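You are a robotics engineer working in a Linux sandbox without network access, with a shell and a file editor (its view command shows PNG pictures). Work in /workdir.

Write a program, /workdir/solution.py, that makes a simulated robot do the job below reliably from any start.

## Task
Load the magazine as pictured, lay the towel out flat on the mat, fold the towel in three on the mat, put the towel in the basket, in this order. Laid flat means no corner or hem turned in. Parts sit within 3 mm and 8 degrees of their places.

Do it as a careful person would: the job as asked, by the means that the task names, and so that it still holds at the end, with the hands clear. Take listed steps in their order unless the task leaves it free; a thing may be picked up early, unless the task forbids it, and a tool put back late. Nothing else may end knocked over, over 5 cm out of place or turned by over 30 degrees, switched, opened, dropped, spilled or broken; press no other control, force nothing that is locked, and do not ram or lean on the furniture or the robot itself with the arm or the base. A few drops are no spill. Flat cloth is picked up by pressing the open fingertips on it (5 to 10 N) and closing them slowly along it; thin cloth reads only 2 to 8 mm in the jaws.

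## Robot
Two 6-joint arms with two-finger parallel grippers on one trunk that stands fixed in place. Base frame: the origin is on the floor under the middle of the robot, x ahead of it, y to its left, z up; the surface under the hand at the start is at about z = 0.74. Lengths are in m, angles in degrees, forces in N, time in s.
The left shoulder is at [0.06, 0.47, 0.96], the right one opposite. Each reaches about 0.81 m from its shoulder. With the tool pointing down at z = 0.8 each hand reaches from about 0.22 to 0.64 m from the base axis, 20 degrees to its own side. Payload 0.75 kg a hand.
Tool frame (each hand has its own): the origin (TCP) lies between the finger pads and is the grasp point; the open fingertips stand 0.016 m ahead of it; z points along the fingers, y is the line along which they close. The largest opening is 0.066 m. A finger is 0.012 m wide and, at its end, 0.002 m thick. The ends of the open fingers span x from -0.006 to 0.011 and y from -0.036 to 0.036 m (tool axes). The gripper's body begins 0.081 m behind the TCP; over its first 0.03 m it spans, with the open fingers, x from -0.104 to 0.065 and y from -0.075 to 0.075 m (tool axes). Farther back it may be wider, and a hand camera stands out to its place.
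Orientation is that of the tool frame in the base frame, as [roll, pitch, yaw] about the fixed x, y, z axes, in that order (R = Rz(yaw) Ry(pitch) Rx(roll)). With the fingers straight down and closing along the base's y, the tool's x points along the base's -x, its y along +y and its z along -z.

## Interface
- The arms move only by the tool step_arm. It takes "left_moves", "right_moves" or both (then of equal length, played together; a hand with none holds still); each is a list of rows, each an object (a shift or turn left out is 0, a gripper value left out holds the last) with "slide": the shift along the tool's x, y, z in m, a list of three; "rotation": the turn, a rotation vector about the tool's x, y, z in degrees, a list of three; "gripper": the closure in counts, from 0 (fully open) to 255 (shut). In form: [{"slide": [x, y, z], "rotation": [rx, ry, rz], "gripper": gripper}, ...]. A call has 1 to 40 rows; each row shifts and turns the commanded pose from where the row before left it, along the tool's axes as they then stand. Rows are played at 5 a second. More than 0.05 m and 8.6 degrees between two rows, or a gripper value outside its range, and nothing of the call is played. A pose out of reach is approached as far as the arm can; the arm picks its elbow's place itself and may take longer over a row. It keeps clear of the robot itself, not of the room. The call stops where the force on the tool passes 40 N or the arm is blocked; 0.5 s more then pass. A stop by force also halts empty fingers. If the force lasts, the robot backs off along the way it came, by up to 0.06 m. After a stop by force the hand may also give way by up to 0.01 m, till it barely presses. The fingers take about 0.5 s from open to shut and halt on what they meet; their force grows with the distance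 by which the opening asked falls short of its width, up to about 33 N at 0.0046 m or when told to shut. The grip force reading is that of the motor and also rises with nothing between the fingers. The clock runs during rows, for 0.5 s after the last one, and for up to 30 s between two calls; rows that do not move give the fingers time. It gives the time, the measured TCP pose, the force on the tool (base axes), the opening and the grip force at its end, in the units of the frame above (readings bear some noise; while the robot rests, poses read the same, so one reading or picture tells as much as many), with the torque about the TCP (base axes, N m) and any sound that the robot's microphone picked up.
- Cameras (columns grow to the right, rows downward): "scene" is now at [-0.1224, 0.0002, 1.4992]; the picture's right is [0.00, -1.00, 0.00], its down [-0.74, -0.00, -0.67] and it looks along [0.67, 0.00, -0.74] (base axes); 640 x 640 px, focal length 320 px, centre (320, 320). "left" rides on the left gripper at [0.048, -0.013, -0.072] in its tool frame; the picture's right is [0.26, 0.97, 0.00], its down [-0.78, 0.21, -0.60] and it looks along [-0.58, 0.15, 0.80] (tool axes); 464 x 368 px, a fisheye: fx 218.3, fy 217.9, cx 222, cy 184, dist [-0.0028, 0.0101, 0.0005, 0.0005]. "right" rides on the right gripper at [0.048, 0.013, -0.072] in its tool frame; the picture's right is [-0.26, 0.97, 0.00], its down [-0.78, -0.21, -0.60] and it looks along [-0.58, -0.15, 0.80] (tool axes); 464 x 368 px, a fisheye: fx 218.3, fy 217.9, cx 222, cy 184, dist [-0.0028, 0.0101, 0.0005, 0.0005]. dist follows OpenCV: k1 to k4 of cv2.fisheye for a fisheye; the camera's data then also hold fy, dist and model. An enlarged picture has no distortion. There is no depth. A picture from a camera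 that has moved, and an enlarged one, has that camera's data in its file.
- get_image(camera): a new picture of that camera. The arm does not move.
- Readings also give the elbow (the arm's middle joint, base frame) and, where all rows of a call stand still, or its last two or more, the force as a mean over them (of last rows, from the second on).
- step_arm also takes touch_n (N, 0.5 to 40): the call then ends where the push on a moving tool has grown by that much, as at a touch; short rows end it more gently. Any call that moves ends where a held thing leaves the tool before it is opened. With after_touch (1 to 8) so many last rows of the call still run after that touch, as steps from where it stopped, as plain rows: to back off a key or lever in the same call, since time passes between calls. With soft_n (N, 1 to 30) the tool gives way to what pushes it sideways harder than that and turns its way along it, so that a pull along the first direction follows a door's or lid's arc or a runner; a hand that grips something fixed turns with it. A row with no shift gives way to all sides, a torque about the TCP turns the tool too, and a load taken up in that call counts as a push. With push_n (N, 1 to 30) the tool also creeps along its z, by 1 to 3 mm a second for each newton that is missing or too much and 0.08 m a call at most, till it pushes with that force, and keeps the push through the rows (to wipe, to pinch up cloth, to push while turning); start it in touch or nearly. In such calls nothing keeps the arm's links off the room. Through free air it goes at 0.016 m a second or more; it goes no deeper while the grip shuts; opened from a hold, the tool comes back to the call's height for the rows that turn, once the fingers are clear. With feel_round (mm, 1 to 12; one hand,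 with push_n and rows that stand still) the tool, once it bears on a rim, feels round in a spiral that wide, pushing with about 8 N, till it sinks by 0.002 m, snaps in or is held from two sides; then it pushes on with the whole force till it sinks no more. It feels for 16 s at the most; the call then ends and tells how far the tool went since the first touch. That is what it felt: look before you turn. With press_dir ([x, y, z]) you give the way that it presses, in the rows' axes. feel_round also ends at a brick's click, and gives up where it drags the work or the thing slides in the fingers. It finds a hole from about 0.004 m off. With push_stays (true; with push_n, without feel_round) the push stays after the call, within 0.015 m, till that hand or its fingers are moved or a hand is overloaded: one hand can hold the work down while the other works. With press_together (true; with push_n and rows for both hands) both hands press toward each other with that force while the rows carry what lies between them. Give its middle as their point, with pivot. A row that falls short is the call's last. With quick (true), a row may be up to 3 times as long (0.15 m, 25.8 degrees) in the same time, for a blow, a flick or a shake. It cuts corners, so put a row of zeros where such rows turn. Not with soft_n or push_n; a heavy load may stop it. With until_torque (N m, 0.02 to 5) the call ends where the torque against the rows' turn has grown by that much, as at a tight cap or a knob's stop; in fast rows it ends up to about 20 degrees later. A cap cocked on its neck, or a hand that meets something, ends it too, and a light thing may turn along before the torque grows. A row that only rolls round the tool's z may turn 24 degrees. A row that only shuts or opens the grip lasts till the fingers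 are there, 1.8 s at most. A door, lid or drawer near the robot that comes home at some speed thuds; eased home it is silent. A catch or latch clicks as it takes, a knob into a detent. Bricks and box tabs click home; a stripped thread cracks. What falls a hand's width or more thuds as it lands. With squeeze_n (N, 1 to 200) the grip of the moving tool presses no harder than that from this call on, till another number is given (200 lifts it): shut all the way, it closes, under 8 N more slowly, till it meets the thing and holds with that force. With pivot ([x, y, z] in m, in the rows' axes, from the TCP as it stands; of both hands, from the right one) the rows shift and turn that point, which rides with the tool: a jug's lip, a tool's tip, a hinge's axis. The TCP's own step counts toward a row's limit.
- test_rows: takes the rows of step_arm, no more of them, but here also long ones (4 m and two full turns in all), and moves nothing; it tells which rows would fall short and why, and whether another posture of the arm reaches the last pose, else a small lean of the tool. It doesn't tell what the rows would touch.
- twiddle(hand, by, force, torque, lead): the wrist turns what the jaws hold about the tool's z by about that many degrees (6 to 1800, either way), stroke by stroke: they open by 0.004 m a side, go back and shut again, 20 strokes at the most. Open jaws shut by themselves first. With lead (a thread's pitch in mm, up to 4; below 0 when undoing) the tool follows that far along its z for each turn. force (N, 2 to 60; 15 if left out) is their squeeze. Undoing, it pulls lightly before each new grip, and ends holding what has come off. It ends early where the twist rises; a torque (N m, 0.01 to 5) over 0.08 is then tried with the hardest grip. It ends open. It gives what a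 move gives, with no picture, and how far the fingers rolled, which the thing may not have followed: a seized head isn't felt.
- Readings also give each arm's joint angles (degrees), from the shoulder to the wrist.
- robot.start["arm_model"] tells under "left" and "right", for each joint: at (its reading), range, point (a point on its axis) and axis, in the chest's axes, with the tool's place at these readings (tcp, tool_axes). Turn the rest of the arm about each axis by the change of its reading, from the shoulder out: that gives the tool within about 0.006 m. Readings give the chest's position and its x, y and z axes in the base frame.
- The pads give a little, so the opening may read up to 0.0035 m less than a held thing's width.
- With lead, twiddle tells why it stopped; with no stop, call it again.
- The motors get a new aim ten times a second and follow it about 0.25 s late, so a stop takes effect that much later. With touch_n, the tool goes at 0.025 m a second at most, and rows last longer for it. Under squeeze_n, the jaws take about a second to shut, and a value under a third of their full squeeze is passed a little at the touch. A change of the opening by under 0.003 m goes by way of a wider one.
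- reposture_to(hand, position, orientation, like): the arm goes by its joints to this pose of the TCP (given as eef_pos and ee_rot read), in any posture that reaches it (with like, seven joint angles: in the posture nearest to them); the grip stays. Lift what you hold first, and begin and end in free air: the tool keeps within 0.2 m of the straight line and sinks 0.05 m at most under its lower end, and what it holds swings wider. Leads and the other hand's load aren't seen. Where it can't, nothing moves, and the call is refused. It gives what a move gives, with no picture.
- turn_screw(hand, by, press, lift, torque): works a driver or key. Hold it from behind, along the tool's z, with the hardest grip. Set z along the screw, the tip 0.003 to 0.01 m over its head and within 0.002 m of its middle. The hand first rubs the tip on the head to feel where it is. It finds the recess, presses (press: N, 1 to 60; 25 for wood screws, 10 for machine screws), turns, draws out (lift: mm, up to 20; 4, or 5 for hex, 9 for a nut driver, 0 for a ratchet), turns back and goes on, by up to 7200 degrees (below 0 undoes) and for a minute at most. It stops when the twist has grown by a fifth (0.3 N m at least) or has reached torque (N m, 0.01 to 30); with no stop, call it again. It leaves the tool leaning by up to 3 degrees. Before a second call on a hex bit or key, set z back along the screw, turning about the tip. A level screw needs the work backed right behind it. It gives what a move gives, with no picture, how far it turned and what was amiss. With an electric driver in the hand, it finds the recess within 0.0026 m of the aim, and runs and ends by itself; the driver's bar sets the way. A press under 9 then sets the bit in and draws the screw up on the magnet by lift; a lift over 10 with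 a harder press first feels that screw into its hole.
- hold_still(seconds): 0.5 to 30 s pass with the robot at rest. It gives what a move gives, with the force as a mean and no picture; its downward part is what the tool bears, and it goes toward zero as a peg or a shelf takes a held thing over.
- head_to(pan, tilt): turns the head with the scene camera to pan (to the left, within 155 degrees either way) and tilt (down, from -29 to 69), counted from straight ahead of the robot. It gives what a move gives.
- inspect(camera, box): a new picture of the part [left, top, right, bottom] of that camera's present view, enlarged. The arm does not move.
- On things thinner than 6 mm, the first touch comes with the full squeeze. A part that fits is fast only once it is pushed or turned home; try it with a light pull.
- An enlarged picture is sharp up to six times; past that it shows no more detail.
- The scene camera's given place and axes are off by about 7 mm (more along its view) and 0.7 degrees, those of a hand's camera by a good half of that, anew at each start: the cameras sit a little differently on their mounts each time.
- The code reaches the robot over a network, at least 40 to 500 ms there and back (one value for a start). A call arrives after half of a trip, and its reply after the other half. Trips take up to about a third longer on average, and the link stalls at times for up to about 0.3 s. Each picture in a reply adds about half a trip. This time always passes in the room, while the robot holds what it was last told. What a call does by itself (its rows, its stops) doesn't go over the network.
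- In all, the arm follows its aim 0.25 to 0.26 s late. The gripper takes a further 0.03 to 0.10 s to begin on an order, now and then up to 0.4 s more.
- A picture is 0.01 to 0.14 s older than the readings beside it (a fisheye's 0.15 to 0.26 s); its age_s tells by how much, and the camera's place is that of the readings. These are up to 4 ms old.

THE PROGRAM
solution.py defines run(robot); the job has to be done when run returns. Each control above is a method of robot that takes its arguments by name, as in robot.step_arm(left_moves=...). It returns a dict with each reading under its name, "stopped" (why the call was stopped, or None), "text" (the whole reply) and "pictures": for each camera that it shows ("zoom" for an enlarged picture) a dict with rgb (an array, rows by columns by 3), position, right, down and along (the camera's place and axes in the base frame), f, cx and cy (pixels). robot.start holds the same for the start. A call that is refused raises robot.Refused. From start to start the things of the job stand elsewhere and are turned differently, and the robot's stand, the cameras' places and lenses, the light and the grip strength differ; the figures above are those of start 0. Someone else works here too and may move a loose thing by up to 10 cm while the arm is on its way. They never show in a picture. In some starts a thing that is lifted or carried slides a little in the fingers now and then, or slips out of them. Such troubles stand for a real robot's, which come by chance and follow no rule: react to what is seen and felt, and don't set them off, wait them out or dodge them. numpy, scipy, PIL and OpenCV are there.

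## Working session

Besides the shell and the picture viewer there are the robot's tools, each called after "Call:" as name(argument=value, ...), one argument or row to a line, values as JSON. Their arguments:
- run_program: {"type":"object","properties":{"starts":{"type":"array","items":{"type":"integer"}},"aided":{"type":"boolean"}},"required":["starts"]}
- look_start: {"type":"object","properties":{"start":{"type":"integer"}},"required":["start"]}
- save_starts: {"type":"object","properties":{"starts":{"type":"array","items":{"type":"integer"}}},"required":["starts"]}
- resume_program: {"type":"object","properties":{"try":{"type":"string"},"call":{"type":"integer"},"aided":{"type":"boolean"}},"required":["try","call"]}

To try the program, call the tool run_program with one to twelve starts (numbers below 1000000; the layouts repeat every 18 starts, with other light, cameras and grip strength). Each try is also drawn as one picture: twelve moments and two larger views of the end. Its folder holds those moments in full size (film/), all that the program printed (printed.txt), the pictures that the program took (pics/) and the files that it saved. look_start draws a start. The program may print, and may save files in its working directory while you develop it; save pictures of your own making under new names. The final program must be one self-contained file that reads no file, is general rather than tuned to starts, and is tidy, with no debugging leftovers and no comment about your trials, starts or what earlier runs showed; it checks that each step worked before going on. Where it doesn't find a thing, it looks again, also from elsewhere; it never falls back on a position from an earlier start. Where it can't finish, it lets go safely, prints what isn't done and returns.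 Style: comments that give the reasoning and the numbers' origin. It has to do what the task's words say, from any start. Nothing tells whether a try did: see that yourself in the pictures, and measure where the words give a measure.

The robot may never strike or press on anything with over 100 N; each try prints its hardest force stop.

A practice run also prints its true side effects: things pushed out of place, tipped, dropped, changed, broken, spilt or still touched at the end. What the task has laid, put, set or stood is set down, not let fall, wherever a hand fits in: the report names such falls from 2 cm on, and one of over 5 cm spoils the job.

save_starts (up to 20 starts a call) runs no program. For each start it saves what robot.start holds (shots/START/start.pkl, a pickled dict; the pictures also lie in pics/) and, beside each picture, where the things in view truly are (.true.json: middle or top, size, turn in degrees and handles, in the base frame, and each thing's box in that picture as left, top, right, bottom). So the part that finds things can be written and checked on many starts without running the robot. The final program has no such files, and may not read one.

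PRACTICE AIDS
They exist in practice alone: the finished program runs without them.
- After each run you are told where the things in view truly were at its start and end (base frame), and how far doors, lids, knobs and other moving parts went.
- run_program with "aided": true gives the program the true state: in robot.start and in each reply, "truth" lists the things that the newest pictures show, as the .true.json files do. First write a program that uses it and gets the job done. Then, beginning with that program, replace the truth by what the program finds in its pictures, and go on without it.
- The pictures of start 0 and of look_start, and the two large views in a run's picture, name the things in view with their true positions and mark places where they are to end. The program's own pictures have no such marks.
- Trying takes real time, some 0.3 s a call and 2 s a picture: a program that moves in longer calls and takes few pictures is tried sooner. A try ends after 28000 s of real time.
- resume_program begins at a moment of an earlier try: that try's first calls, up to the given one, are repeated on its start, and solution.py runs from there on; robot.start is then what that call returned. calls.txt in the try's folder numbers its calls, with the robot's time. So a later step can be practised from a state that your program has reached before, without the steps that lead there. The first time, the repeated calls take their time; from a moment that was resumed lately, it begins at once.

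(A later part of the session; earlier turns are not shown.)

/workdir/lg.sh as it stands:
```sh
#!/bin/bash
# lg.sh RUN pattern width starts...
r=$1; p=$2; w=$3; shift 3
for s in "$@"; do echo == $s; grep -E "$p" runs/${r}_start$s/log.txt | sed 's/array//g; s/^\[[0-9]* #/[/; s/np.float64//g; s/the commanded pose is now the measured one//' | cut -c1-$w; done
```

Call:
run_program(
  starts=[20,26,30,22,27,32],
  aided=true,
)

```text
start 20: the program ran to its end; ended at 1545 s after 868 calls; force stops 3, the hardest at 40 N; side effects: none; picture: runs/049_start20/film.png
truly, at the start (base frame, m): plain weld tip middle [0.353, 0.07, 0.751], turned 127.0 degrees; plain weld tip middle [0.391, 0.183, 0.751], turned -98.0 degrees; plain weld tip middle [0.344, 0.342, 0.751], turned -110.0 degrees; plain weld tip middle [0.34, 0.113, 0.751], turned 18.0 degrees; plain weld tip middle [0.462, 0.268, 0.751], turned 86.0 degrees; coated weld tip middle [0.299, 0.155, 0.751], turned 98.0 degrees; coated weld tip middle [0.442, 0.042, 0.751], turned -164.0 degrees; coated weld tip middle [0.31, 0.06, 0.751], turned -6.0 degrees; coated weld tip middle [0.344, 0.159, 0.751], turned 90.0 degrees; coated weld tip middle [0.615, 0.192, 0.751], turned 85.0 degrees; magazine cover middle [0.57, 0.309, 0.75], turned 13.0 degrees; towel middle [0.374, -0.55, 0.758], its own corners [[0.439, -0.538, 0.741], [0.385, -0.653, 0.742], [0.353, -0.672, 0.768], [0.353, -0.489, 0.741]], 34% lying open; mat top [0.47, -0.175, 0.744], turned -90.0 degrees; basket top [0.651, -0.55, 0.744], turned -95.0 degrees
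truly, at the end (base frame, m): plain weld tip middle [0.584, 0.126, 0.775], turned 127.0 degrees; coated weld tip middle [0.568, 0.073, 0.775], turned -149.0 degrees; coated weld tip middle [0.54, 0.065, 0.775], turned 8.0 degrees; magazine cover middle [0.54, 0.112, 0.798], turned 5.0 degrees; towel middle [0.511, -0.146, 0.747], its own corners [[0.667, -0.029, 0.754], [0.642, -0.288, 0.745], [0.372, -0.277, 0.745], [0.378, 0.009, 0.744]], 88% lying open; mat top [0.47, -0.175, 0.744], turned -90.0 degrees; basket top [0.651, -0.55, 0.744], turned -95.0 degrees
Trying again, as the towel's corner is not where it was.
Trying again, as a joint of the left arm is at its end.
Trying again, as a move was cut short (stopped in row 2 (right hand): the force on the tool passed its limit at 40 N (the readings are from after the stop); the commanded pose is now the measured one).
Trying again, as the towel's corner is not where it was.
EXC SystemError('limit') ['attempt', 'run', 'lay_flat', 'g']
wall 2269

start 26: the program ran to its end; ended at 845 s after 425 calls; force stops 0; side effects: none; picture: runs/049_start26/film.png
truly, at the start (base frame, m): plain weld tip middle [0.367, 0.072, 0.751], turned 4.0 degrees; plain weld tip middle [0.259, 0.442, 0.751], turned 58.0 degrees; plain weld tip middle [0.288, 0.188, 0.751], turned 12.0 degrees; plain weld tip middle [0.293, 0.255, 0.751], turned 110.0 degrees; plain weld tip middle [0.279, 0.098, 0.751], turned 110.0 degrees; coated weld tip middle [0.268, 0.358, 0.751], turned 131.0 degrees; coated weld tip middle [0.433, 0.419, 0.751], turned 133.0 degrees; coated weld tip middle [0.396, 0.157, 0.751], turned -138.0 degrees; coated weld tip middle [0.388, 0.112, 0.751], turned -144.0 degrees; coated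 weld tip middle [0.25, 0.145, 0.751], turned -117.0 degrees; magazine cover middle [0.601, 0.309, 0.75], turned -152.0 degrees; towel middle [0.351, -0.501, 0.759], its own corners [[0.407, -0.472, 0.741], [0.332, -0.597, 0.741], [0.307, -0.621, 0.747], [0.32, -0.372, 0.743]], 35% lying open; mat top [0.42, -0.125, 0.744], turned -90.0 degrees; basket top [0.715, -0.447, 0.744], turned -82.0 degrees
truly, at the end (base frame, m): plain weld tip middle [0.535, 0.177, 0.775], turned 19.0 degrees; plain weld tip middle [0.49, 0.209, 0.775], turned 60.0 degrees; plain weld tip middle [0.309, 0.153, 0.748], turned 41.0 degrees; plain weld tip middle [0.536, 0.281, 0.748], turned -111.0 degrees; plain weld tip middle [0.517, 0.2, 0.775], turned 137.0 degrees; coated weld tip middle [0.268, 0.358, 0.751], turned 131.0 degrees; coated weld tip middle [0.433, 0.419, 0.751], turned 133.0 degrees; coated weld tip middle [0.396, 0.157, 0.751], turned -138.0 degrees; coated weld tip middle [0.388, 0.112, 0.751], turned -144.0 degrees; coated weld tip middle [0.25, 0.145, 0.751], turned -117.0 degrees; magazine cover middle [0.601, 0.305, 0.75], turned -149.0 degrees; towel middle [0.711, -0.461, 0.751], its own corners [[0.774, -0.329, 0.745], [0.623, -0.329, 0.745], [0.684, -0.6, 0.746], [0.767, -0.563, 0.753]], 40% lying open; mat top [0.42, -0.125, 0.744], turned -90.0 degrees; basket top [0.715, -0.447, 0.744], turned -82.0 degrees
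Trying again, as a joint of the left arm is at its end.
Giving up, as not all tips are in the magazine.
Not done: load the magazine.
wall 968

start 30: the program ran to its end; ended at 1366 s after 724 calls; force stops 0; side effects: none; picture: runs/049_start30/film.png
truly, at the start (base frame, m): plain weld tip middle [0.592, 0.374, 0.751], turned -171.0 degrees; plain weld tip middle [0.618, 0.328, 0.751], turned 44.0 degrees; plain weld tip middle [0.461, 0.468, 0.751], turned 170.0 degrees; plain weld tip middle [0.562, 0.465, 0.751], turned 171.0 degrees; plain weld tip middle [0.515, 0.436, 0.751], turned 6.0 degrees; coated weld tip middle [0.436, 0.27, 0.751], turned 121.0 degrees; coated weld tip middle [0.478, 0.231, 0.751], turned -17.0 degrees; coated weld tip middle [0.412, 0.15, 0.751], turned -105.0 degrees; coated weld tip middle [0.428, 0.228, 0.751], turned -52.0 degrees; coated weld tip middle [0.45, 0.352, 0.751], turned -47.0 degrees; magazine cover middle [0.699, 0.447, 0.75], turned -59.0 degrees; towel middle [0.484, -0.377, 0.758], its own corners [[0.477, -0.354, 0.741], [0.525, -0.459, 0.741], [0.521, -0.489, 0.747], [0.403, -0.283, 0.741]], 32% lying open; mat top [0.57, -0.075, 0.744], turned -90.0 degrees; basket top [0.686, -0.462, 0.744], turned -89.0 degrees
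truly, at the end (base frame, m): coated weld tip middle [0.667, 0.174, 0.775], turned -109.0 degrees; magazine cover middle [0.64, 0.212, 0.799], turned -75.0 degrees; towel middle [0.678, -0.48, 0.749], its own corners [[0.717, -0.34, 0.756], [0.646, -0.332, 0.745], [0.638, -0.622, 0.745], [0.717, -0.595, 0.767]], 34% lying open; mat top [0.57, -0.075, 0.744], turned -90.0 degrees; basket top [0.686, -0.462, 0.744], turned -89.0 degrees
All four steps are done.
wall 1859

start 22: the program ran to its end; ended at 1608 s after 940 calls; force stops 0; side effects: none; picture: runs/049_start22/film.png
truly, at the start (base frame, m): plain weld tip middle [0.481, 0.337, 0.751], turned -141.0 degrees; plain weld tip middle [0.431, 0.247, 0.751], turned 91.0 degrees; plain weld tip middle [0.353, 0.518, 0.751], turned -9.0 degrees; plain weld tip middle [0.606, 0.483, 0.751], turned -155.0 degrees; plain weld tip middle [0.369, 0.361, 0.751], turned 0.0 degrees; coated weld tip middle [0.434, 0.323, 0.751], turned 5.0 degrees; coated weld tip middle [0.469, 0.423, 0.751], turned -52.0 degrees; coated weld tip middle [0.489, 0.287, 0.751], turned 59.0 degrees; coated weld tip middle [0.368, 0.271, 0.751], turned -109.0 degrees; magazine cover middle [0.56, 0.587, 0.75], turned 166.0 degrees; towel middle [0.433, -0.29, 0.757], its own corners [[0.434, -0.263, 0.741], [0.479, -0.368, 0.741], [0.487, -0.38, 0.785], [0.339, -0.237, 0.741]], 31% lying open; mat top [0.52, 0.025, 0.744], turned -90.0 degrees; basket top [0.756, -0.368, 0.744], turned -97.0 degrees
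truly, at the end (base frame, m): plain weld tip middle [0.618, 0.35, 0.775], turned -138.0 degrees; plain weld tip middle [0.59, 0.359, 0.775], turned 103.0 degrees; plain weld tip middle [0.546, 0.326, 0.775], turned -9.0 degrees; plain weld tip middle [0.634, 0.326, 0.775], turned -169.0 degrees; plain weld tip middle [0.563, 0.35, 0.775], turned -1.0 degrees; coated weld tip middle [0.635, 0.298, 0.775], turned -155.0 degrees; coated weld tip middle [0.562, 0.274, 0.775], turned 4.0 degrees; coated weld tip middle [0.59, 0.265, 0.775], turned -53.0 degrees; coated weld tip middle [0.617, 0.274, 0.775], turned 58.0 degrees; coated weld tip middle [0.545, 0.298, 0.775], turned -124.0 degrees; magazine cover middle [0.59, 0.312, 0.798], turned 127.0 degrees; towel middle [0.474, -0.093, 0.759], its own corners [[0.44, -0.124, 0.772], [0.525, -0.111, 0.771], [0.535, -0.03, 0.745], [0.476, -0.113, 0.745]], 15% lying open; mat top [0.52, 0.025, 0.744], turned -90.0 degrees; basket top [0.756, -0.368, 0.744], turned -97.0 degrees
Trying again, as a move was cut short (row 10 (row 10: the arm is stretched; short by 0.006 m and 2.0 degrees)).
Trying again, as the towel's corner is not where it was.
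Trying again, as a move was cut short (row 26 (row 26: the arm is stretched; short by 0.034 m and 6.0 degrees)).
EXC SystemError('limit') ['attempt', 'run', 'lay_flat', 'g']
wall 2373

start 27: the program ran to its end; ended at 911 s after 515 calls; force stops 0; side effects: none; picture: runs/049_start27/film.png
truly, at the start (base frame, m): plain weld tip middle [0.314, 0.238, 0.751], turned 111.0 degrees; plain weld tip middle [0.317, 0.282, 0.751], turned -37.0 degrees; plain weld tip middle [0.281, 0.539, 0.751], turned -37.0 degrees; plain weld tip middle [0.491, 0.401, 0.751], turned 167.0 degrees; plain weld tip middle [0.395, 0.302, 0.751], turned -171.0 degrees; coated weld tip middle [0.389, 0.246, 0.751], turned -81.0 degrees; coated weld tip middle [0.532, 0.379, 0.751], turned 155.0 degrees; coated weld tip middle [0.416, 0.404, 0.751], turned -46.0 degrees; coated weld tip middle [0.337, 0.358, 0.751], turned -165.0 degrees; coated weld tip middle [0.29, 0.338, 0.751], turned -124.0 degrees; magazine cover middle [0.654, 0.415, 0.75], turned -61.0 degrees; towel middle [0.388, -0.425, 0.758], its own corners [[0.4, -0.396, 0.745], [0.428, -0.503, 0.741], [0.435, -0.525, 0.743], [0.286, -0.363, 0.743]], 31% lying open; mat top [0.47, -0.025, 0.744], turned -90.0 degrees; basket top [0.738, -0.393, 0.744], turned -103.0 degrees
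truly, at the end (base frame, m): plain weld tip middle [0.54, 0.309, 0.775], turned 139.0 degrees; plain weld tip middle [0.512, 0.3, 0.775], turned -22.0 degrees; coated weld tip middle [0.568, 0.224, 0.775], turned -85.0 degrees; magazine cover middle [0.54, 0.262, 0.798], turned -61.0 degrees; towel middle [0.735, -0.403, 0.749], its own corners [[0.833, -0.297, 0.754], [0.724, -0.544, 0.772], [0.653, -0.523, 0.745], [0.71, -0.246, 0.745]], 37% lying open; mat top [0.47, -0.025, 0.744], turned -90.0 degrees; basket top [0.738, -0.393, 0.744], turned -103.0 degrees
All four steps are done.
wall 1091

start 32: the program ran to its end; ended at 1009 s after 454 calls; force stops 0; side effects: none; picture: runs/049_start32/film.png
truly, at the start (base frame, m): plain weld tip middle [0.318, 0.16, 0.751], turned -127.0 degrees; plain weld tip middle [0.36, 0.315, 0.751], turned 39.0 degrees; plain weld tip middle [0.544, 0.253, 0.751], turned 90.0 degrees; plain weld tip middle [0.325, 0.225, 0.751], turned -168.0 degrees; plain weld tip middle [0.368, 0.136, 0.751], turned 161.0 degrees; coated weld tip middle [0.266, 0.185, 0.751], turned 94.0 degrees; coated weld tip middle [0.345, 0.371, 0.751], turned 133.0 degrees; coated weld tip middle [0.233, 0.246, 0.751], turned -45.0 degrees; coated weld tip middle [0.25, 0.124, 0.751], turned 116.0 degrees; coated weld tip middle [0.418, 0.078, 0.751], turned 28.0 degrees; magazine cover middle [0.536, 0.406, 0.75], turned -4.0 degrees; towel middle [0.358, -0.502, 0.757], its own corners [[0.39, -0.454, 0.749], [0.408, -0.581, 0.741], [0.414, -0.606, 0.742], [0.264, -0.425, 0.744]], 32% lying open; mat top [0.42, -0.125, 0.744], turned -90.0 degrees; basket top [0.695, -0.384, 0.744], turned -110.0 degrees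; leaflet middle [0.725, 0.106, 0.873], turned -94.0 degrees
truly, at the end (base frame, m): plain weld tip middle [0.465, 0.198, 0.78], turned -120.0 degrees; plain weld tip middle [0.517, 0.2, 0.775], turned 180.0 degrees; coated weld tip middle [0.535, 0.147, 0.775], turned 94.0 degrees; coated weld tip middle [0.462, 0.123, 0.775], turned 57.0 degrees; coated weld tip middle [0.241, 0.102, 0.748], turned 157.0 degrees; coated weld tip middle [0.518, 0.123, 0.775], turned 73.0 degrees; magazine cover middle [0.536, 0.406, 0.75], turned -4.0 degrees; towel middle [0.681, -0.384, 0.749], its own corners [[0.694, -0.232, 0.747], [0.599, -0.504, 0.745], [0.682, -0.538, 0.753], [0.767, -0.265, 0.759]], 35% lying open; mat top [0.42, -0.125, 0.744], turned -90.0 degrees; basket top [0.695, -0.384, 0.744], turned -110.0 degrees
Giving up, as not all tips are in the magazine.
Not done: load the magazine.
wall 1090
```

```bash
cd /workdir && ./lg.sh 049 "STEP|TROUBLE|see |truth|POSTURE|stopped" 250 22 | head -120
```

```text
== 22
  [160] {'stopped': 'stopped in row 3 (left hand): it sank and bears again, or is held from two sides; ', 'the left tool went since the first touch': [-0.0002, 0.0001, -0.0051]}
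  [218] {'stopped': 'stopped in row 3 (left hand): it sank and bears again, or is held from two sides; ', 'the left tool went since the first touch': [0.0001, -0.0004, -0.007]}
  [298] {'stopped': 'stopped in row 3 (left hand): it sank and bears again, or is held from two sides; ', 'the left tool went since the first touch': [-0.0009, -0.0005, -0.0169]}
[243 v62]  truth [[421, -261, -3], [466, -366, -3], [474, -378, 41], [326, -235, -3]] 0.31
[243 v62] see area 0.31 box [ 411.6 -307.7] [214.1 170.1] -9 (325,-234) 153° 18/37 d1.03 | (332,-219) 102° 57/13 d0.50 | (464,-231) 137° 36/67 d1.36 | (515,-284) 150° 4/71 d0.97 | (520,-305) 108° 44/33 d0.39 | (475,-329) 9° 30/45 d1.34 | (500,-327) 4
[243 v62] STEP open_out
[259 v65]  truth [[494, -287, -3], [476, -271, -3], [428, -74, 1], [334, -84, 1]] 0.3
[259 v65] see area 0.27 box [ 413.  -212.7] [145.1 272. ] 5 (453,-345) 139° 81/4 d0.80 | (334,-84) 87° 61/43 d0.74 | (428,-74) 88° 56/28 d0.47 | (474,-100) 104° 45/56 d0.29 | (490,-286) 114° 35/51 d0.42 | (478,-325) 135° 27/36 d0.84 | (463,-340) 169°
[279 v68]  truth [[501, -126, 1], [465, 22, 1], [373, -77, 2], [462, -351, 4]] 0.4
[279 v68] see area 0.43 box [ 434.9 -157.5] [159.4 361. ] -15 (373,-80) 137° 4/94 d1.00 | (463,21) 88° 113/111 d-0.09 | (545,-50) 113° 99/111 d0.92 | (457,-349) 86° 33/4 d0.48
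[295 v70] hanging truth [[455, 31, 123], [445, 227, 307], [440, 89, 162], [460, -142, 298]] 0.2
[304 v72]  truth [[417, 14, 1], [607, 235, -3], [422, 80, 1], [614, -136, 11]] 0.48
[304 v72] see area 0.51 box [521.4  51.8] [205.9 367.4] -2 (417,15) 95° 45/202 d0.09 | (422,80) 91° 110/38 d-0.05 | (602,233) 88° 36/47 d0.19 | (628,182) 139° 28/48 d1.27 | (620,-78) 127° 45/233 d0.58 | (614,-133) 4° 53/38 d3.74
[320 v74] hanging truth [[423, 155, 317], [422, 126, 81], [418, 178, 324], [441, -95, 311]] 0.14
[331 v76]  truth [[591, 154, 13], [373, 143, 1], [625, 188, 6], [566, -63, 3]] 0.44
[331 v76] see area 0.43 box [562.   99.7] [218.6 326.1] 44 (568,-63) 80° 27/37 d0.79 | (373,143) 74° 50/35 d1.17 | (628,188) 85° 107/146 d0.32 | (656,6) 133° 49/176 d1.41 | (634,-46) 142° 41/4 d1.60 | (593,-84) 109° 35/41 d0.72
[331 v76] STEP open_out
[348 v79]  truth [[486, -114, 1], [321, -35, 17], [425, -165, -3], [442, -344, 17]] 0.34
[348 v79] see area 0.33 box [ 458.5 -172.8] [152.  353.5] 19 (330,-35) 60° 41/50 d1.10 | (438,-50) 127° 4/32 d0.68 | (514,-104) 105° 72/43 d0.45 | (472,-336) 99° 4/16 d0.61 | (462,-358) 38° 31/4 d0.95
[366 v81] hanging truth [[420, 87, 166], [412, 238, 273], [419, -1, 109], [439, -132, 310]] 0.18
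[375 v83]  truth [[453, 95, 2], [547, 245, 6], [387, 6, 1], [592, -132, 15]] 0.57
[375 v83] see area 0.60 box [577.6  52.9] [273.2 296.3] -33 (387,7) 90° 82/226 d-0.07 | (550,245) 89° 55/42 d0.03 | (625,190) 118° 99/75 d0.62 | (628,-120) 92° 27/31 d1.24 | (607,-139) 106° 65/4 d1.36
[391 v85] hanging truth [[405, -92, 66], [455, 186, 73], [428, 168, 324], [436, -98, 329]] 0.11
[402 v87]  truth [[331, -84, 5], [371, 206, 1], [579, 166, 4], [580, -108, 8]] 0.88
[402 v87] see area 0.88 box [486.5  42.3] [282.2 294.9] -8 (624,171) 90° 60/85 | (602,-119) 76° 277/34 | (333,-82) 92° 171/272 | (371,206) 86° 114/288 short [4. 3. 2. 3.] flat False out -0
[402 v87] STEP turn_out
[419 v89]  truth [[334, -79, 5], [394, 207, 1], [660, 155, 27], [608, -106, 16]] 0.94
[419 v89] see area 0.95 box [509.7  40.8] [317.4 293.6] -9 (687,160) 46° 35/60 | (618,-115) 106° 83/43 | (334,-77) 90° 191/274 | (393,206) 91° 98/108 short [ 5. 10.  2.  3.] flat False out 2
[419 v89] STEP turn_out
[419 v89] STEP iron
[436 v91]  truth [[350, -86, 4], [391, 198, 1], [670, 147, 16], [620, -123, 17]] 0.94
[436 v91] see area 0.94 box [512.3  30.5] [302.6 295.5] -10 (685,149) 54° 51/254 | (629,-132) 103° 52/42 | (351,-84) 92° 83/160 | (390,197) 90° 273/166 short [ 2. 13.  2.  3.] flat False out -1
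[436 v91] STEP turn_out
[436 v91] STEP iron
[436 v91] STEP smooth
[449 v91]  truth [[350, -86, 4], [393, 198, 1], [685, 144, 4], [620, -123, 17]] 0.96
[455 v93]  truth [[350, -86, 4], [393, 198, 1], [685, 144, 4], [620, -123, 17]] 0.96
[455 v93] see area 0.96 box [513.2  29.7] [302.9 291.7] -10 (687,145) 81° 65/303 | (629,-132) 103° 50/44 | (351,-84) 93° 83/168 | (392,197) 89° 226/173 short [ 2. 13.  1.  3.] flat False out 1
[455 v93] STEP turn_out
[455 v93] STEP iron
[455 v93] STEP smooth
[470 v93]  truth [[350, -87, 4], [396, 200, 1], [685, 144, 4], [620, -123, 17]] 0.97
[476 v95]  truth [[350, -87, 4], [396, 200, 1], [685, 144, 4], [620, -123, 17]] 0.97
[476 v95] see area 0.96 box [514.8  30.8] [302.2 292.6] -11 (687,145) 82° 65/268 | (630,-132) 103° 51/43 | (351,-85) 90° 43/192 | (396,200) 89° 302/188 short [ 2. 13.  1.  3.] flat False out 1
[476 v95] STEP turn_out
[476 v95] STEP iron
[476 v95] STEP lay_again
[504 v98] hanging truth [[439, -125, 317], [443, 174, 310], [452, 162, 74], [460, -114, 97]] 0.06
[515 v100]  truth [[605, -119, 7], [588, 173, 6], [350, 161, 1], [370, -130, 1]] 0.9
[515 v100] see area 0.89 box [491.1  21.6] [268.6 298.4] 3 (615,175) 90° 298/268 | (632,-116) 89° 193/299 | (369,-129) 78° 32/83 | (350,160) 88° 271/137 short [1. 2. 3. 1.] flat False out -20
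[515 v100] STEP turn_out
[532 v102]  truth [[615, -116, 10], [604, 167, 9], [379, 159, 1], [389, -118, 1]] 0.86
[532 v102] see area 0.85 box [518.8  23.8] [271.6 294.3] 2 (631,175) 93° 119/65 | (642,-118) 95° 251/162 | (388,-117) 78° 34/101 | (378,158) 82° 158/88 short [3. 0. 3. 2.] flat False out -31
[532 v102] STEP turn_out
[549 v104]  truth [[614, -116, 9], [651, 163, 4], [421, 167, 1], [396, -108, 1]] 0.85
[549 v104] see area 0.83 box [538.6  27. ] [279.9 287.7] -2 (678,164) 91° 64/123 | (642,-119) 96° 244/210 | (395,-107) 81° 37/149 | (420,167) 72° 186/53 short [5. 0. 2. 1.] flat False out -5
[549 v104] STEP turn_out
[549 v104] STEP lay_again
[578 v107] hanging truth [[454, -118, 95], [453, 166, 86], [435, 174, 295], [440, -118, 301]] 0.07
[589 v109]  truth [[373, -118, 1], [374, 177, 1], [583, 172, 3], [581, -115, 3]] 0.84
[589 v109] see area 0.85 box [500.6  28.1] [261.2 297.4] -1 (626,173) 87° 130/207 | (627,-120) 79° 218/60 | (373,-116) 92° 185/257 | (374,176) 89° 258/256 short [1. 2. 1. 4.] flat False out -29
[589 v109] STEP turn_out
[606 v111]  truth [[379, -109, 1], [403, 168, 1], [634, 163, 3], [577, -104, 3]] 0.83
[606 v111] see area 0.84 box [523.7  29.3] [281.9 291. ] -3 (670,167) 84° 93/272 | (628,-118) 83° 216/66 | (378,-107) 90° 138/222 | (403,167) 87° 128/82 short [1. 3. 1. 4.] flat False out -15
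[606 v111] STEP turn_out
[606 v111] STEP lay_again
[635 v114] hanging truth [[444, -124, 314], [438, 176, 312], [454, 169, 78], [455, -114, 84]] 0.07
[646 v116]  truth [[608, -117, 8], [587, 173, 5], [350, 160, 1], [372, -130, 1]] 0.9
[646 v116] see area 0.89 box [492.7  22.8] [270.1 296.9] 4 (614,176) 90° 297/267 | (634,-115) 87° 139/298 | (372,-129) 88° 69/168 | (349,159) 87° 268/69 short [3. 2. 1. 1.] flat False out -22
[646 v116] STEP turn_out
[663 v118]  truth [[671, -114, 1], [650, 175, 1], [361, 159, 1], [377, -125, 1]] 0.97
[663 v118] see area 0.99 box [520.5  23.1] [305.6 294.8] 3 (647,174) 97° 65/282 | (670,-112) 85° 293/50 | (376,-124) 90° 73/135 | (361,158) 87° 220/97 short [0. 3. 2. 1.] flat True out -12
[663 v118] STEP fold
[687 v121]  truth [[469, -129, 7], [457, 158, 7], [363, 161, 1], [379, -127, 1]] 0.36
[687 v121] see area 0.35 box [423.2  15.7] [107.8 302.1] 3 (391,-137) 137° 4/89 d1.86 | (377,-123) 138° 67/20 d1.95 | (362,159) 87° 108/65 d1.43 | (466,168) 88° 182/106 d0.06 | (479,-125) 94° 94/110 d0.00
[688 v122] STEP stow
TROUBLE Trouble('a move was cut short (row 10 (row 10: the arm is stretched; short by 0.006 m and 2.0 degrees))') ['stow', '_mv', 'move']
[716 v127]  truth [[499, -86, 46], [458, -53, 2], [423, -132, 1], [424, -106, 34]] 0.13
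[716 v127] see area 0.14 box [460.1 -64.5] [143.6 124.7] 14 (421,-130) 155° 30/53 d1.66 | (399,-117) 117° 37/32 d1.69 | (379,-22) 61° 68/4 d1.10 | (487,-16) 94° 34/79 d1.65 | (489,-43) 0° 30/29 d2.22 | (491,-26) 172° 4/57 d2.40 | (538,-86) 75° 4/52 d
[718 v129]  truth [[499, -86, 46], [458, -53, 2], [423, -132, 1], [424, -106, 34]] 0.13
[718 v129] see area 0.14 box [460.  -64.5] [143.6 124.9] 14 (421,-130) 154° 31/53 d1.65 | (399,-117) 117° 35/32 d1.70 | (379,-23) 59° 72/4 d1.11 | (487,-17) 96° 34/76 d1.64 | (489,-45) 0° 30/30 d2.20 | (492,-26) 172° 44/59 d2.29 | (538,-88) 75° 4/4 d
[718 v129] STEP open_out
TROUBLE Trouble("the towel's corner is not where it was") ['open_out', 'hold_true_corner', 'take']
[727 v132]  truth [[502, -92, 38], [458, -53, 2], [423, -132, 1], [426, -110, 31]] 0.13
[727 v132] see area 0.14 box [458.3 -65.1] [139.7 124.4] 14 (421,-130) 155° 29/55 d1.85 | (400,-119) 115° 35/30 d1.72 | (379,-23) 60° 68/4 d1.08 | (486,-16) 94° 34/78 d1.63 | (492,-42) 3° 12/40 d2.22 | (492,-26) 176° 43/57 d2.32 | (534,-94) 74° 4/4 d
[727 v132] STEP open_out
[743 v135]  truth [[405, -256, 29], [393, -290, -2], [513, -225, 2], [470, -179, 1]] 0.21
[743 v135] see area 0.21 box [ 442.7 -268.9] [133.9 190.8] -12 (363,-316) 85° 40/47 d1.22 | (392,-186) 78° 99/38 d0.26 | (505,-186) 97° 42/40 d0.32 | (512,-226) 163° 54/4 d1.07 | (506,-290) 102° 45/27 d0.53 | (487,-328) 115° 28/44 d0.87 | (442,-365) 
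[763 v138]  truth [[496, -105, 7], [483, -22, 1], [456, -166, 8], [460, -363, 28]] 0.36
[763 v138] see area 0.35 box [ 457.  -179.9] [163.7 307.8] -24 (415,-175) 145° 4/82 d1.37 | (391,-130) 96° 72/52 d0.90 | (481,-22) 94° 42/82 d0.17 | (559,-150) 120° 78/64 d0.45 | (470,-351) 52° 47/31 d0.69
[784 v141]  truth [[461, -110, 1], [448, -355, -1], [456, -109, 11], [477, 23, 17]] 0.52
[784 v141] see area 0.53 box [ 487.7 -164.6] [201.1 362. ] 18 (436,-334) 158° 4/30 d1.44 | (358,-78) 122° 80/41 d0.80 | (486,23) 104° 145/40 d0.23 | (459,-337) 114° 32/38 d1.02 | (465,-361) 34° 28/28 d1.16
[799 v143] hanging truth [[473, 39, 135], [444, -141, 291], [418, 35, 108], [426, 217, 309]] 0.29
[808 v145]  truth [[445, 51, 1], [592, -139, 1], [383, 44, 1], [597, 225, 4]] 0.55
[808 v145] see area 0.58 box [582.6  44.7] [290.5 281.3] -44 (592,-137) 73° 4/4 d0.55 | (383,44) 90° 212/157 d0.01 | (596,225) 118° 4/34 d0.49 | (632,169) 125° 54/65 d0.47 | (616,-121) 173° 4/236 d1.22 | (609,-137) 61° 4/27 d0.70
[823 v147] hanging truth [[454, -106, 83], [434, -113, 310], [436, 175, 312], [454, 173, 91]] 0.07
[834 v149]  truth [[371, -122, 1], [605, -114, 14], [584, 160, 23], [365, 172, 1]] 0.89
[834 v149] see area 0.88 box [496.4  27.6] [272. 297.] 0 (625,162) 119° 57/29 | (630,-116) 88° 250/196 | (370,-120) 91° 180/168 | (365,171) 95° 133/127 short [15.  3.  1.  3.] flat False out -31
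[834 v149] STEP turn_out
[851 v151]  truth [[374, -116, 1], [664, -113, 1], [664, 174, 4], [374, 170, 1]] 0.97
[851 v151] see area 0.97 box [522.5  29.1] [304.  292.9] 0 (665,174) 88° 118/44 | (661,-111) 85° 75/32 | (374,-114) 89° 139/220 | (374,169) 94° 160/113 short [1. 5. 1. 2.] flat True out -12
[851 v151] STEP iron
[851 v151] STEP smooth
[862 v151]  truth [[374, -116, 1], [664, -113, 1], [664, 174, 4], [375, 170, 1]] 0.98
[868 v153]  truth [[374, -116, 1], [664, -113, 1], [664, 174, 4], [375, 170, 1]] 0.98
[868 v153] see area 0.97 box [523.   28.9] [303. 293.] -0 (665,174) 88° 136/50 | (662,-111) 86° 74/32 | (374,-115) 90° 139/284 | (375,169) 95° 122/113 short [1. 5. 1. 3.] flat True out -12
[868 v153] STEP iron
[868 v153] STEP smooth
[880 v153]  truth [[374, -116, 1], [663, -114, 1], [665, 175, 2], [375, 170, 1]] 0.98
[886 v155]  truth [[374, -116, 1], [663, -114, 1], [665, 175, 2], [375, 170, 1]] 0.98
[886 v155] see area 0.98 box [523.  29.] [303. 295.] 0 (663,175) 93° 137/195 | (661,-112) 86° 68/33 | (374,-114) 90° 139/282 | (375,169) 95° 122/114 short [1. 6. 0. 3.] flat True out -12
[886 v155] STEP fold
[910 v158]  truth [[381, -123, 1], [475, -114, 2], [464, 174, 13], [378, 170, 1]] 0.35
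[910 v158] see area 0.34 box [430.4  25.5] [111. 303.] 0 (378,-122) 89° 53/81 d1.15 | (377,169) 101° 40/172 d0.58 | (472,176) 90° 94/61 d0.01 | (478,-70) 179° 4/36 d1.17 | (472,-114) 116° 31/36 d0.42 | (453,-125) 152° 78/29 d0.79
[911 v159] STEP stow
TROUBLE Trouble('a move was cut short (row 26 (row 26: the arm is stretched; short by 0.034 m and 6.0 degrees))') ['stow', '_mv', 'move']
[938 v164]  truth [[427, -122, 28], [512, -109, 27], [522, -28, 1], [463, -111, 1]] 0.15
[938 v164] see area 0.15 box [470.7 -86.2] [136.5 119.8] 6 (413,-136) 126° 69/16 d1.22 | (402,-65) 109° 35/70 d0.75 | (445,-30) 126° 82/37 d0.77 | (521,-28) 116° 43/69 d0.63 | (533,-119) 175° 4/46 d1.41 | (525,-138) 132° 91/4 d1.01 | (438,-147) 158° 
[940 v166]  truth [[427, -122, 28], [512, -109, 27], [522, -28, 1], [463, -111, 1]] 0.15
```

```bash
cd /workdir && ./lg.sh 049 "survey|TOPPLED|stand_up|pick|move " 200 26 32 | head -90
```

```text
== 26
[49 v23] survey (['p', 'p', 'p', 'p', 'p', 'c', 'c', 'c', 'c', 'c'], [], ([0.6145, 0.3195, 0.74  ]))
[57 v25] pick ('plain', ([0.3794, 0.0815, 0.74  ]), -45, 0, ([-2.3,  0.4,  9.1]), 0.0143)
[66 v26] move True
[75 v28] pick ('plain', ([0.2912, 0.1069, 0.74  ]), -60, 0, ([-0.5,  0.7, 10.9]), 0.0144)
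[82 v29] move True
[91 v31] pick ('plain', ([0.3003, 0.197 , 0.74  ]), -45, 0, ([-0.8,  0.5,  9.3]), 0.0144)
[96 v32] survey (['p', 'p', 'p_', 'p_', 'c', 'c', 'c', 'c', 'c'], [0], ([0.6145, 0.3185, 0.74  ]))
[99 v33] pick ('plain', ([0.3055, 0.2635, 0.74  ]), -30, 0, None, 0.0445)
[99 v33] move False
[102 v34] survey (['p', 'p', 'p_', 'p_', 'c', 'c', 'c', 'c', 'c'], [0], ([0.6145, 0.3185, 0.74  ]))
[110 v36] pick ('plain', ([0.2872, 0.1899, 0.74  ]), -45, 0, ([ 0.5,  0.4, 10.4]), 0.0144)
[133 v39] move True
[142 v41] pick ('plain', ([0.2711, 0.4519, 0.74  ]), -15, 0, ([-0.5,  0.1, 10. ]), 0.0143)
[151 v42] move True
[155 v43] stand_up (([0.6013, 0.32  , 0.748 ]), -59)
[158 v44] survey (['p', 'p_', 'c', 'c', 'c', 'c', 'c'], [0, 1, 2], ([0.6145, 0.3185, 0.74  ]))
[168 v46] pick ('plain', ([0.5498, 0.2955, 0.74  ]), -15, 0, ([ 2.5, -0.4,  5.6]), 0.0146)
[184 v49] move False
[187 v50] survey (['p', 'p', 'c', 'c', 'c', 'c', 'c'], [0, 1, 2], ([0.6145, 0.3145, 0.74  ]))
[190 v51] pick ('plain', ([0.5935, 0.3155, 0.74  ]), 0, 4, None, 0.0435)
[190 v51] move False
[193 v52] survey (['p', 'p', 'c', 'c', 'c', 'c', 'c'], [0, 1, 2], ([0.6145, 0.3145, 0.74  ]))
[196 v53] pick ('plain', ([0.5935, 0.3155, 0.74  ]), 0, 4, None, 0.0435)
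[196 v53] move False
[199 v54] survey (['p', 'p', 'p_', 'c', 'c', 'c', 'c', 'c'], [0, 2], ([0.6145, 0.3145, 0.74  ]))
[202 v55] pick ('plain', ([0.5455, 0.2915, 0.74  ]), -45, 0, None, 0.0435)
[202 v55] move False
[205 v56] survey (['p', 'p', 'p_', 'c', 'c', 'c', 'c', 'c'], [0, 2], ([0.6145, 0.3145, 0.74  ]))
[215 v57] pick ('plain', ([0.547 , 0.2919, 0.74  ]), 15, 0, None, 0.0253)
[215 v57] move False
[218 v58] survey (['p', 'p_', 'p_', 'c', 'c', 'c', 'c', 'c'], [0, 2], ([0.6145, 0.3145, 0.74  ]))
[221 v59] stand_up (([0.6003, 0.317 , 0.748 ]), -59)
[224 v60] survey (['p', 'p_', 'p_', 'c', 'c', 'c', 'c', 'c'], [0, 2], ([0.6145, 0.3145, 0.74  ]))
[227 v61] pick ('plain', ([0.5935, 0.3155, 0.74  ]), 0, 4, None, 0.0441)
[227 v61] move False
[230 v62] survey (['p', 'p_', 'c', 'c', 'c', 'c', 'c'], [0, 1, 2], ([0.6145, 0.3145, 0.74  ]))
[233 v63] pick ('plain', ([0.5935, 0.3155, 0.74  ]), 0, 4, None, 0.0441)
[233 v63] move False
[236 v64] survey (['p', 'p', 'c', 'c', 'c', 'c', 'c'], [0, 1, 2], ([0.6145, 0.3145, 0.74  ]))
[239 v65] pick ('plain', ([0.5935, 0.3155, 0.74  ]), 0, 4, None, 0.0441)
[239 v65] move False
== 32
[49 v23] survey (['p', 'p', 'p', 'p', 'p', 'c', 'c', 'c', 'c', 'c'], [], ([0.5189, 0.4191, 0.74  ]))
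[57 v25] pick ('plain', ([0.5303, 0.267 , 0.74  ]), -30, 0, ([-2.3,  0.3,  9.5]), 0.0144)
[64 v26] move True
[73 v28] pick ('plain', ([0.3561, 0.1475, 0.74  ]), -45, 0, ([-3.4,  0.3,  8.5]), 0.0144)
[80 v29] move True
[89 v31] pick ('plain', ([0.3058, 0.1714, 0.74  ]), -45, 0, ([-3.6,  0.4,  9.4]), 0.0144)
TOPPLED
[97 v32] survey (['p', 'p', 'p_', 'c', 'c', 'c', 'c', 'c'], [0, 1], ([0.5189, 0.4191, 0.74  ]))
[105 v34] pick ('plain', ([0.3111, 0.2359, 0.74  ]), -45, 0, ([-1.4,  0.4, 10.2]), 0.0144)
[114 v35] move True
[123 v37] pick ('plain', ([0.3452, 0.3271, 0.74  ]), -30, 0, ([-1.5,  0.3, 10.8]), 0.0144)
[130 v38] move True
[134 v39] stand_up (([0.502 , 0.4274, 0.748 ]), -69)
[137 v40] survey (['p_', 'c', 'c', 'c', 'c', 'c_'], [0, 1, 2, 4], ([0.5189, 0.4191, 0.74  ]))
[140 v41] stand_up (([0.3216, 0.1595, 0.748 ]), -59)
[147 v43] pick ('plain', ([0.3284, 0.1499, 0.74  ]), -45, 0, ([ 1.8, -0.7, 10. ]), 0.0144)
[163 v45] move True
[174 v47] pick ('coated', ([0.4062, 0.0903, 0.74  ]), -90, 0, ([-1.6,  0.4, 12. ]), 0.0144)
[181 v48] move True
[190 v50] pick ('coated', ([0.2376, 0.1346, 0.74  ]), 0, 0, ([-1.5,  0.1,  9.3]), 0.0144)
TOPPLED
[200 v53] survey (['c', 'c', 'c_', 'c'], [0, 1, 2, 3, 4, 8], ([0.5189, 0.4191, 0.74  ]))
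[208 v55] pick ('coated', ([0.2525, 0.1955, 0.74  ]), -45, 0, ([-1.3,  0.3, 10.1]), 0.0144)
[215 v56] move True
[224 v58] pick ('coated', ([0.3291, 0.3827, 0.74  ]), -15, 0, ([-1.9,  0.1,  9.7]), 0.0144)
[231 v59] move True
[240 v61] pick ('coated', ([0.2187, 0.2562, 0.74  ]), -150, 20, ([ 3.4,  0.2, 11.2]), 0.0144)
[247 v62] move True
[251 v63] stand_up (([0.2256, 0.1235, 0.748 ]), -120)
[254 v64] survey (['c_'], [0, 1, 2, 3, 4, 6, 7, 8, 9], ([0.5189, 0.4191, 0.74  ]))
[257 v65] stand_up (([0.2256, 0.1235, 0.748 ]), -120)
[260 v66] survey (['c_'], [0, 1, 2, 3, 4, 6, 7, 8, 9], ([0.5189, 0.4191, 0.74  ]))
[263 v67] stand_up (([0.2156, 0.1051, 0.748 ]), 59)
[266 v68] survey (['c_'], [0, 1, 2, 3, 4, 6, 7, 8, 9], ([0.5189, 0.4191, 0.74  ]))
[269 v69] stand_up (([0.2156, 0.1051, 0.748 ]), 59)
[272 v70] survey (['c_'], [0, 1, 2, 3, 4, 6, 7, 8, 9], ([0.5189, 0.4191, 0.74  ]))
[275 v71] stand_up (([0.2216, 0.122 , 0.748 ]), -59)
[278 v72] survey (['c_'], [0, 1, 2, 3, 4, 6, 7, 8, 9], ([0.5189, 0.4191, 0.74  ]))
[281 v73] stand_up (([0.2238, 0.1244, 0.748 ]), -109)
[284 v74] survey (['c_'], [0, 1, 2, 3, 4, 6, 7, 8, 9], ([0.5189, 0.4191, 0.74  ]))
[287 v75] stand_up (([0.2216, 0.122 , 0.748 ]), -59)
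[290 v76] survey (['c_'], [0, 1, 2, 3, 4, 6, 7, 8, 9], ([0.5189, 0.4191, 0.74  ]))
[293 v77] stand_up (([0.2256, 0.122 , 0.748 ]), -120)
[296 v78] survey (['c_'], [0, 1, 2, 3, 4, 6, 7, 8, 9], ([0.5189, 0.4191, 0.74  ]))
[299 v79] stand_up (([0.2175, 0.1058, 0.748 ]), 70)
```

```bash
cd /workdir && ./lg.sh 049 "STEP|TROUBLE|see |POSTURE|stopped.*force" 215 20 | sed 's/ see area//' | head -120
```

```text
== 20
  [206] {'stopped': 'stopped in row 3 (left hand): the force on the tool passed its limit at 40 N (the readings are from after the stop); ', 'the left tool went since the first touch': [0.0002, 0.0001, 0.0025]}
  [335] {'stopped': 'stopped in row 3 (left hand): the force on the tool passed its limit at 40 N (the readings are from after the stop); ', 'the left tool went since the first touch': [0.0015, -0.0009, -0.0042]}
[245 v60] 0.35 box [ 382.1 -562.6] [165.3 224.8] 34 (389,-692) 66° 84/46 d0.22 | (299,-483) 130° 59/61 d1.04 | (385,-441) 113° 48/78 d1.17 | (481,-629) 47° 35/33 d1.67 | (453,-644) 171° 53/4 d1.84
[245 v60] STEP open_out
[262 v63] 0.39 box [ 423.7 -226.8] [137.8 389.3] -11 (368,-149) 126° 35/103 d0.68 | (479,-39) 90° 63/113 d-0.05 | (519,-87) 124° 128/63 d1.08 | (459,-411) 78° 26/53 d0.57 | (455,-423) 80° 4/25 d0.66 | (441,
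[286 v67] 0.42 box [ 550.7 -152.8] [255.6 288.4] 40 (391,-149) 154° 4/110 d1.06 | (378,-108) 82° 62/42 d0.29 | (556,36) 102° 65/4 d0.47 | (595,-6) 133° 36/61 d1.39 | (572,-295) 164° 4/35 d1.92 | (583,-311) 
[314 v71] 0.36 box [538.4 -92.1] [176.1 388.4] 30 (552,-292) 98° 76/35 d0.10 | (377,39) 52° 32/28 d0.62 | (593,-10) 96° 28/126 d0.77 | (585,-288) 74° 37/40 d0.16
[314 v71] STEP open_out
TROUBLE Trouble("the towel's corner is not where it was") ['open_out', 'hold_true_corner', 'take']
[323 v74] 0.36 box [538.4 -92.2] [176.  388.2] 30 (552,-292) 99° 76/34 d0.10 | (376,38) 49° 33/28 d0.65 | (592,-10) 93° 28/126 d0.75 | (586,-287) 74° 37/39 d0.16
[323 v74] STEP open_out
[340 v77] 0.34 box [ 451.3 -245.2] [163.  352.3] 11 (402,-417) 20° 4/41 d1.86 | (416,-395) 93° 28/4 d0.86 | (344,-86) 51° 4/60 d0.84 | (523,-191) 100° 236/201 d0.52 | (454,-411) 164° 4/234 d1.55 | (446,-425
[367 v81] 0.43 box [ 492.2 -137.3] [187.7 369.8] -2 (545,-323) 55° 37/28 d1.34 | (397,-162) 97° 73/107 d0.44 | (540,45) 93° 68/64 d0.14 | (591,7) 90° 28/66 d0.27 | (578,-284) 175° 4/52 d2.10 | (579,-316) 70
TROUBLE OutOfReach('a joint of the left arm is at its end') ['open_out', 'take', 'g', 'pinch', 'level', 'g', 'press', '_mv', 'move', 'move', 'leg', 'solve']
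[382 v84] 0.45 box [ 570.4 -143.8] [294.5 262.3] -39 (577,-315) 124° 55/52 d1.27 | (388,-164) 83° 38/213 d0.19 | (540,45) 92° 69/66 d0.09 | (590,6) 91° 28/67 d0.23 | (626,-308) 41° 58/33 d1.18
[382 v84] STEP open_out
  [604] {'stopped': 'stopped in row 2 (right hand): the force on the tool passed its limit at 40 N (the readings are from after the stop); '}
TROUBLE Trouble('a move was cut short (stopped in row 2 (right hand): the force on the tool passed its limit at 40 N (the readings are from after the stop); )') ['open_out', 'hold_true_corner', 'take', 'g', 'pinch',
[397 v87] 0.45 box [ 568.9 -142.5] [278.3 278.7] -34 (581,-316) 118° 60/42 d1.31 | (390,-164) 87° 40/104 d0.24 | (534,41) 97° 65/63 d0.15 | (588,10) 109° 36/64 d0.31 | (626,-306) 62° 40/84 d0.88
[397 v87] STEP open_out
[413 v90] 0.51 box [ 409.9 -258.6] [258.8 254.2] -35 (431,-428) 47° 29/32 d1.10 | (321,-186) 131° 115/4 d1.38 | (374,-86) 93° 30/111 d0.84 | (553,-241) 129° 177/42 d0.85 | (473,-392) 157° 4/76 d1.31
[454 v95] 0.51 box [ 554.8 -151.9] [263.7 279.9] -40 (549,-327) 86° 31/29 d0.65 | (365,-172) 76° 70/152 d0.28 | (581,-319) 127° 4/4 d1.10 | (575,-331) 60° 29/4 d1.02
[482 v99] 0.81 box [ 466.7 -148.2] [259.8 290.9] -4 (603,-22) 56° 4/81 | (583,-273) 107° 53/31 | (331,-283) 84° 63/156 | (355,-1) 92° 4/58 short [ 1. 13.  1. 12.] flat False out -1
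[482 v99] STEP turn_out
[499 v101] 0.87 box [ 500.5 -150. ] [302.7 293.2] -7 (661,-27) 97° 47/109 | (577,-274) 143° 44/28 | (335,-276) 78° 56/138 | (371,-3) 95° 73/47 short [12.  8.  2. 13.] flat False out -4
[499 v101] STEP turn_out
[516 v103] 0.83 box [ 508.5 -149.8] [299.6 283. ] -4 (662,-26) 95° 47/109 | (607,-285) 117° 60/34 | (374,-282) 76° 44/106 | (373,-13) 95° 4/46 short [11. 29.  1. 13.] flat False out -7
[516 v103] STEP turn_out
[533 v105] 0.83 box [ 534.8 -155.7] [297.7 291.7] 7 (654,-18) 94° 94/117 | (695,-250) 50° 41/33 | (415,-296) 78° 36/176 | (376,-36) 97° 41/4 short [ 0.  5.  2. 12.] flat False out 25
[533 v105] STEP lay_again
TROUBLE Trouble("the towel's corner is not where it was") ['lay_again', 'take']
[557 v109] 0.79 box [ 541.6 -155.2] [296.9 282.4] 3 (656,-18) 94° 95/123 | (693,-250) 47° 41/34 | (414,-297) 77° 58/70 | (416,-27) 87° 88/28 short [0. 4. 3. 1.] flat False out 23
[557 v109] STEP turn_out
[574 v111] 0.75 box [ 575.6 -156.1] [277.4 278.4] 7 (661,-6) 103° 37/115 | (705,-262) 86° 51/29 | (459,-289) 79° 68/111 | (429,-40) 96° 47/64 short [ 3.  2.  2. 13.] flat False out 42
[574 v111] STEP open_out
[590 v114] 0.39 box [ 424.7 -228.1] [147.6 364.9] -13 (434,-417) 69° 55/35 d0.60 | (366,-153) 131° 16/4 d1.91 | (513,-61) 113° 29/76 d0.70 | (531,-77) 111° 273/28 d0.54 | (455,-393) 153° 35/60 d1.04
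[615 v118] 0.54 box [ 478.7 -129.6] [216.9 381.3] -4 (592,53) 64° 42/67 d0.48 | (575,-306) 139° 18/30 d1.38 | (572,-326) 63° 56/28 d1.21
[643 v122] 0.82 box [ 463.1 -147.5] [264.4 296.2] -1 (591,-3) 88° 228/256 | (590,-296) 90° 42/39 | (342,-279) 88° 62/62 | (337,3) 91° 258/78 short [ 0. 15.  5.  2.] flat False out -1
[643 v122] STEP turn_out
[660 v124] 0.74 box [ 482.8 -154.3] [264.3 293.2] 4 (588,-3) 86° 109/118 | (618,-289) 99° 29/60 | (407,-277) 90° 50/49 | (343,-17) 88° 250/66 short [ 1.  9. 12.  2.] flat False out -8
[660 v124] STEP lay_again
[701 v129] 0.83 box [ 471.9 -150. ] [256.9 302.8] -1 (600,-7) 101° 61/31 | (581,-301) 99° 218/100 | (346,-296) 92° 147/237 | (352,-3) 88° 221/119 short [9. 2. 4. 4.] flat False out -6
[701 v129] STEP turn_out
[718 v131] 0.76 box [ 498.5 -149.8] [267.2 287.8] 1 (602,-4) 95° 52/118 | (588,-289) 103° 31/41 | (372,-270) 94° 110/61 | (365,-10) 84° 201/77 short [1. 7. 6. 6.] flat False out -9
[718 v131] STEP turn_out
[735 v133] 0.69 box [ 515.1 -148.6] [241.2 304.4] 11 (436,-276) 105° 141/109 d0.65 | (390,-135) 157° 4/106 d1.11 | (371,-23) 85° 157/76 d0.04 | (602,-4) 95° 57/211 d0.46 | (656,-240) 83° 45/38 d0.52
[735 v133] STEP open_out
[751 v136] 0.50 box [ 459.3 -227.6] [194.4 349.9] 19 (436,-420) 80° 34/45 d0.99 | (330,-152) 117° 57/96 d0.60 | (462,-41) 91° 58/87 d0.11 | (472,-389) 150° 55/152 d1.02
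[776 v140] 0.58 box [ 469.5 -141.4] [238.3 366. ] 0 (350,-130) 89° 232/173 d0.16 | (582,41) 87° 70/39 d0.35 | (584,-294) 159° 4/188 d1.97 | (590,-317) 102° 28/4 d1.56 | (572,-323) 131° 81/20 d1.83
[817 v145] 0.85 box [ 469.  -137.2] [274.1 298.4] -6 (590,-3) 94° 146/244 | (588,-298) 78° 36/133 | (324,-262) 98° 84/167 | (350,23) 89° 247/265 short [0. 4. 4. 2.] flat False out 19
[817 v145] STEP turn_out
[834 v147] 0.87 box [ 497.2 -140.5] [304.7 292. ] -5 (611,-9) 95° 45/150 | (604,-294) 95° 108/60 | (345,-252) 98° 42/125 | (357,13) 89° 257/143 short [2. 1. 7. 2.] flat False out 10
[834 v147] STEP turn_out
[851 v149] 0.91 box [ 520.6 -138. ] [305.  294.7] -12 (697,-28) 77° 82/96 | (603,-294) 96° 105/98 | (346,-251) 94° 60/120 | (399,25) 90° 104/266 short [4. 0. 6. 2.] flat False out 27
[851 v149] STEP turn_out
[868 v151] 0.89 box [ 536.3 -142.9] [301.3 292.6] -4 (695,-27) 80° 63/106 | (661,-288) 95° 16/90 | (395,-275) 106° 43/250 | (398,9) 89° 165/201 short [5. 8. 4. 1.] flat False out 25
[868 v151] STEP lay_again
```

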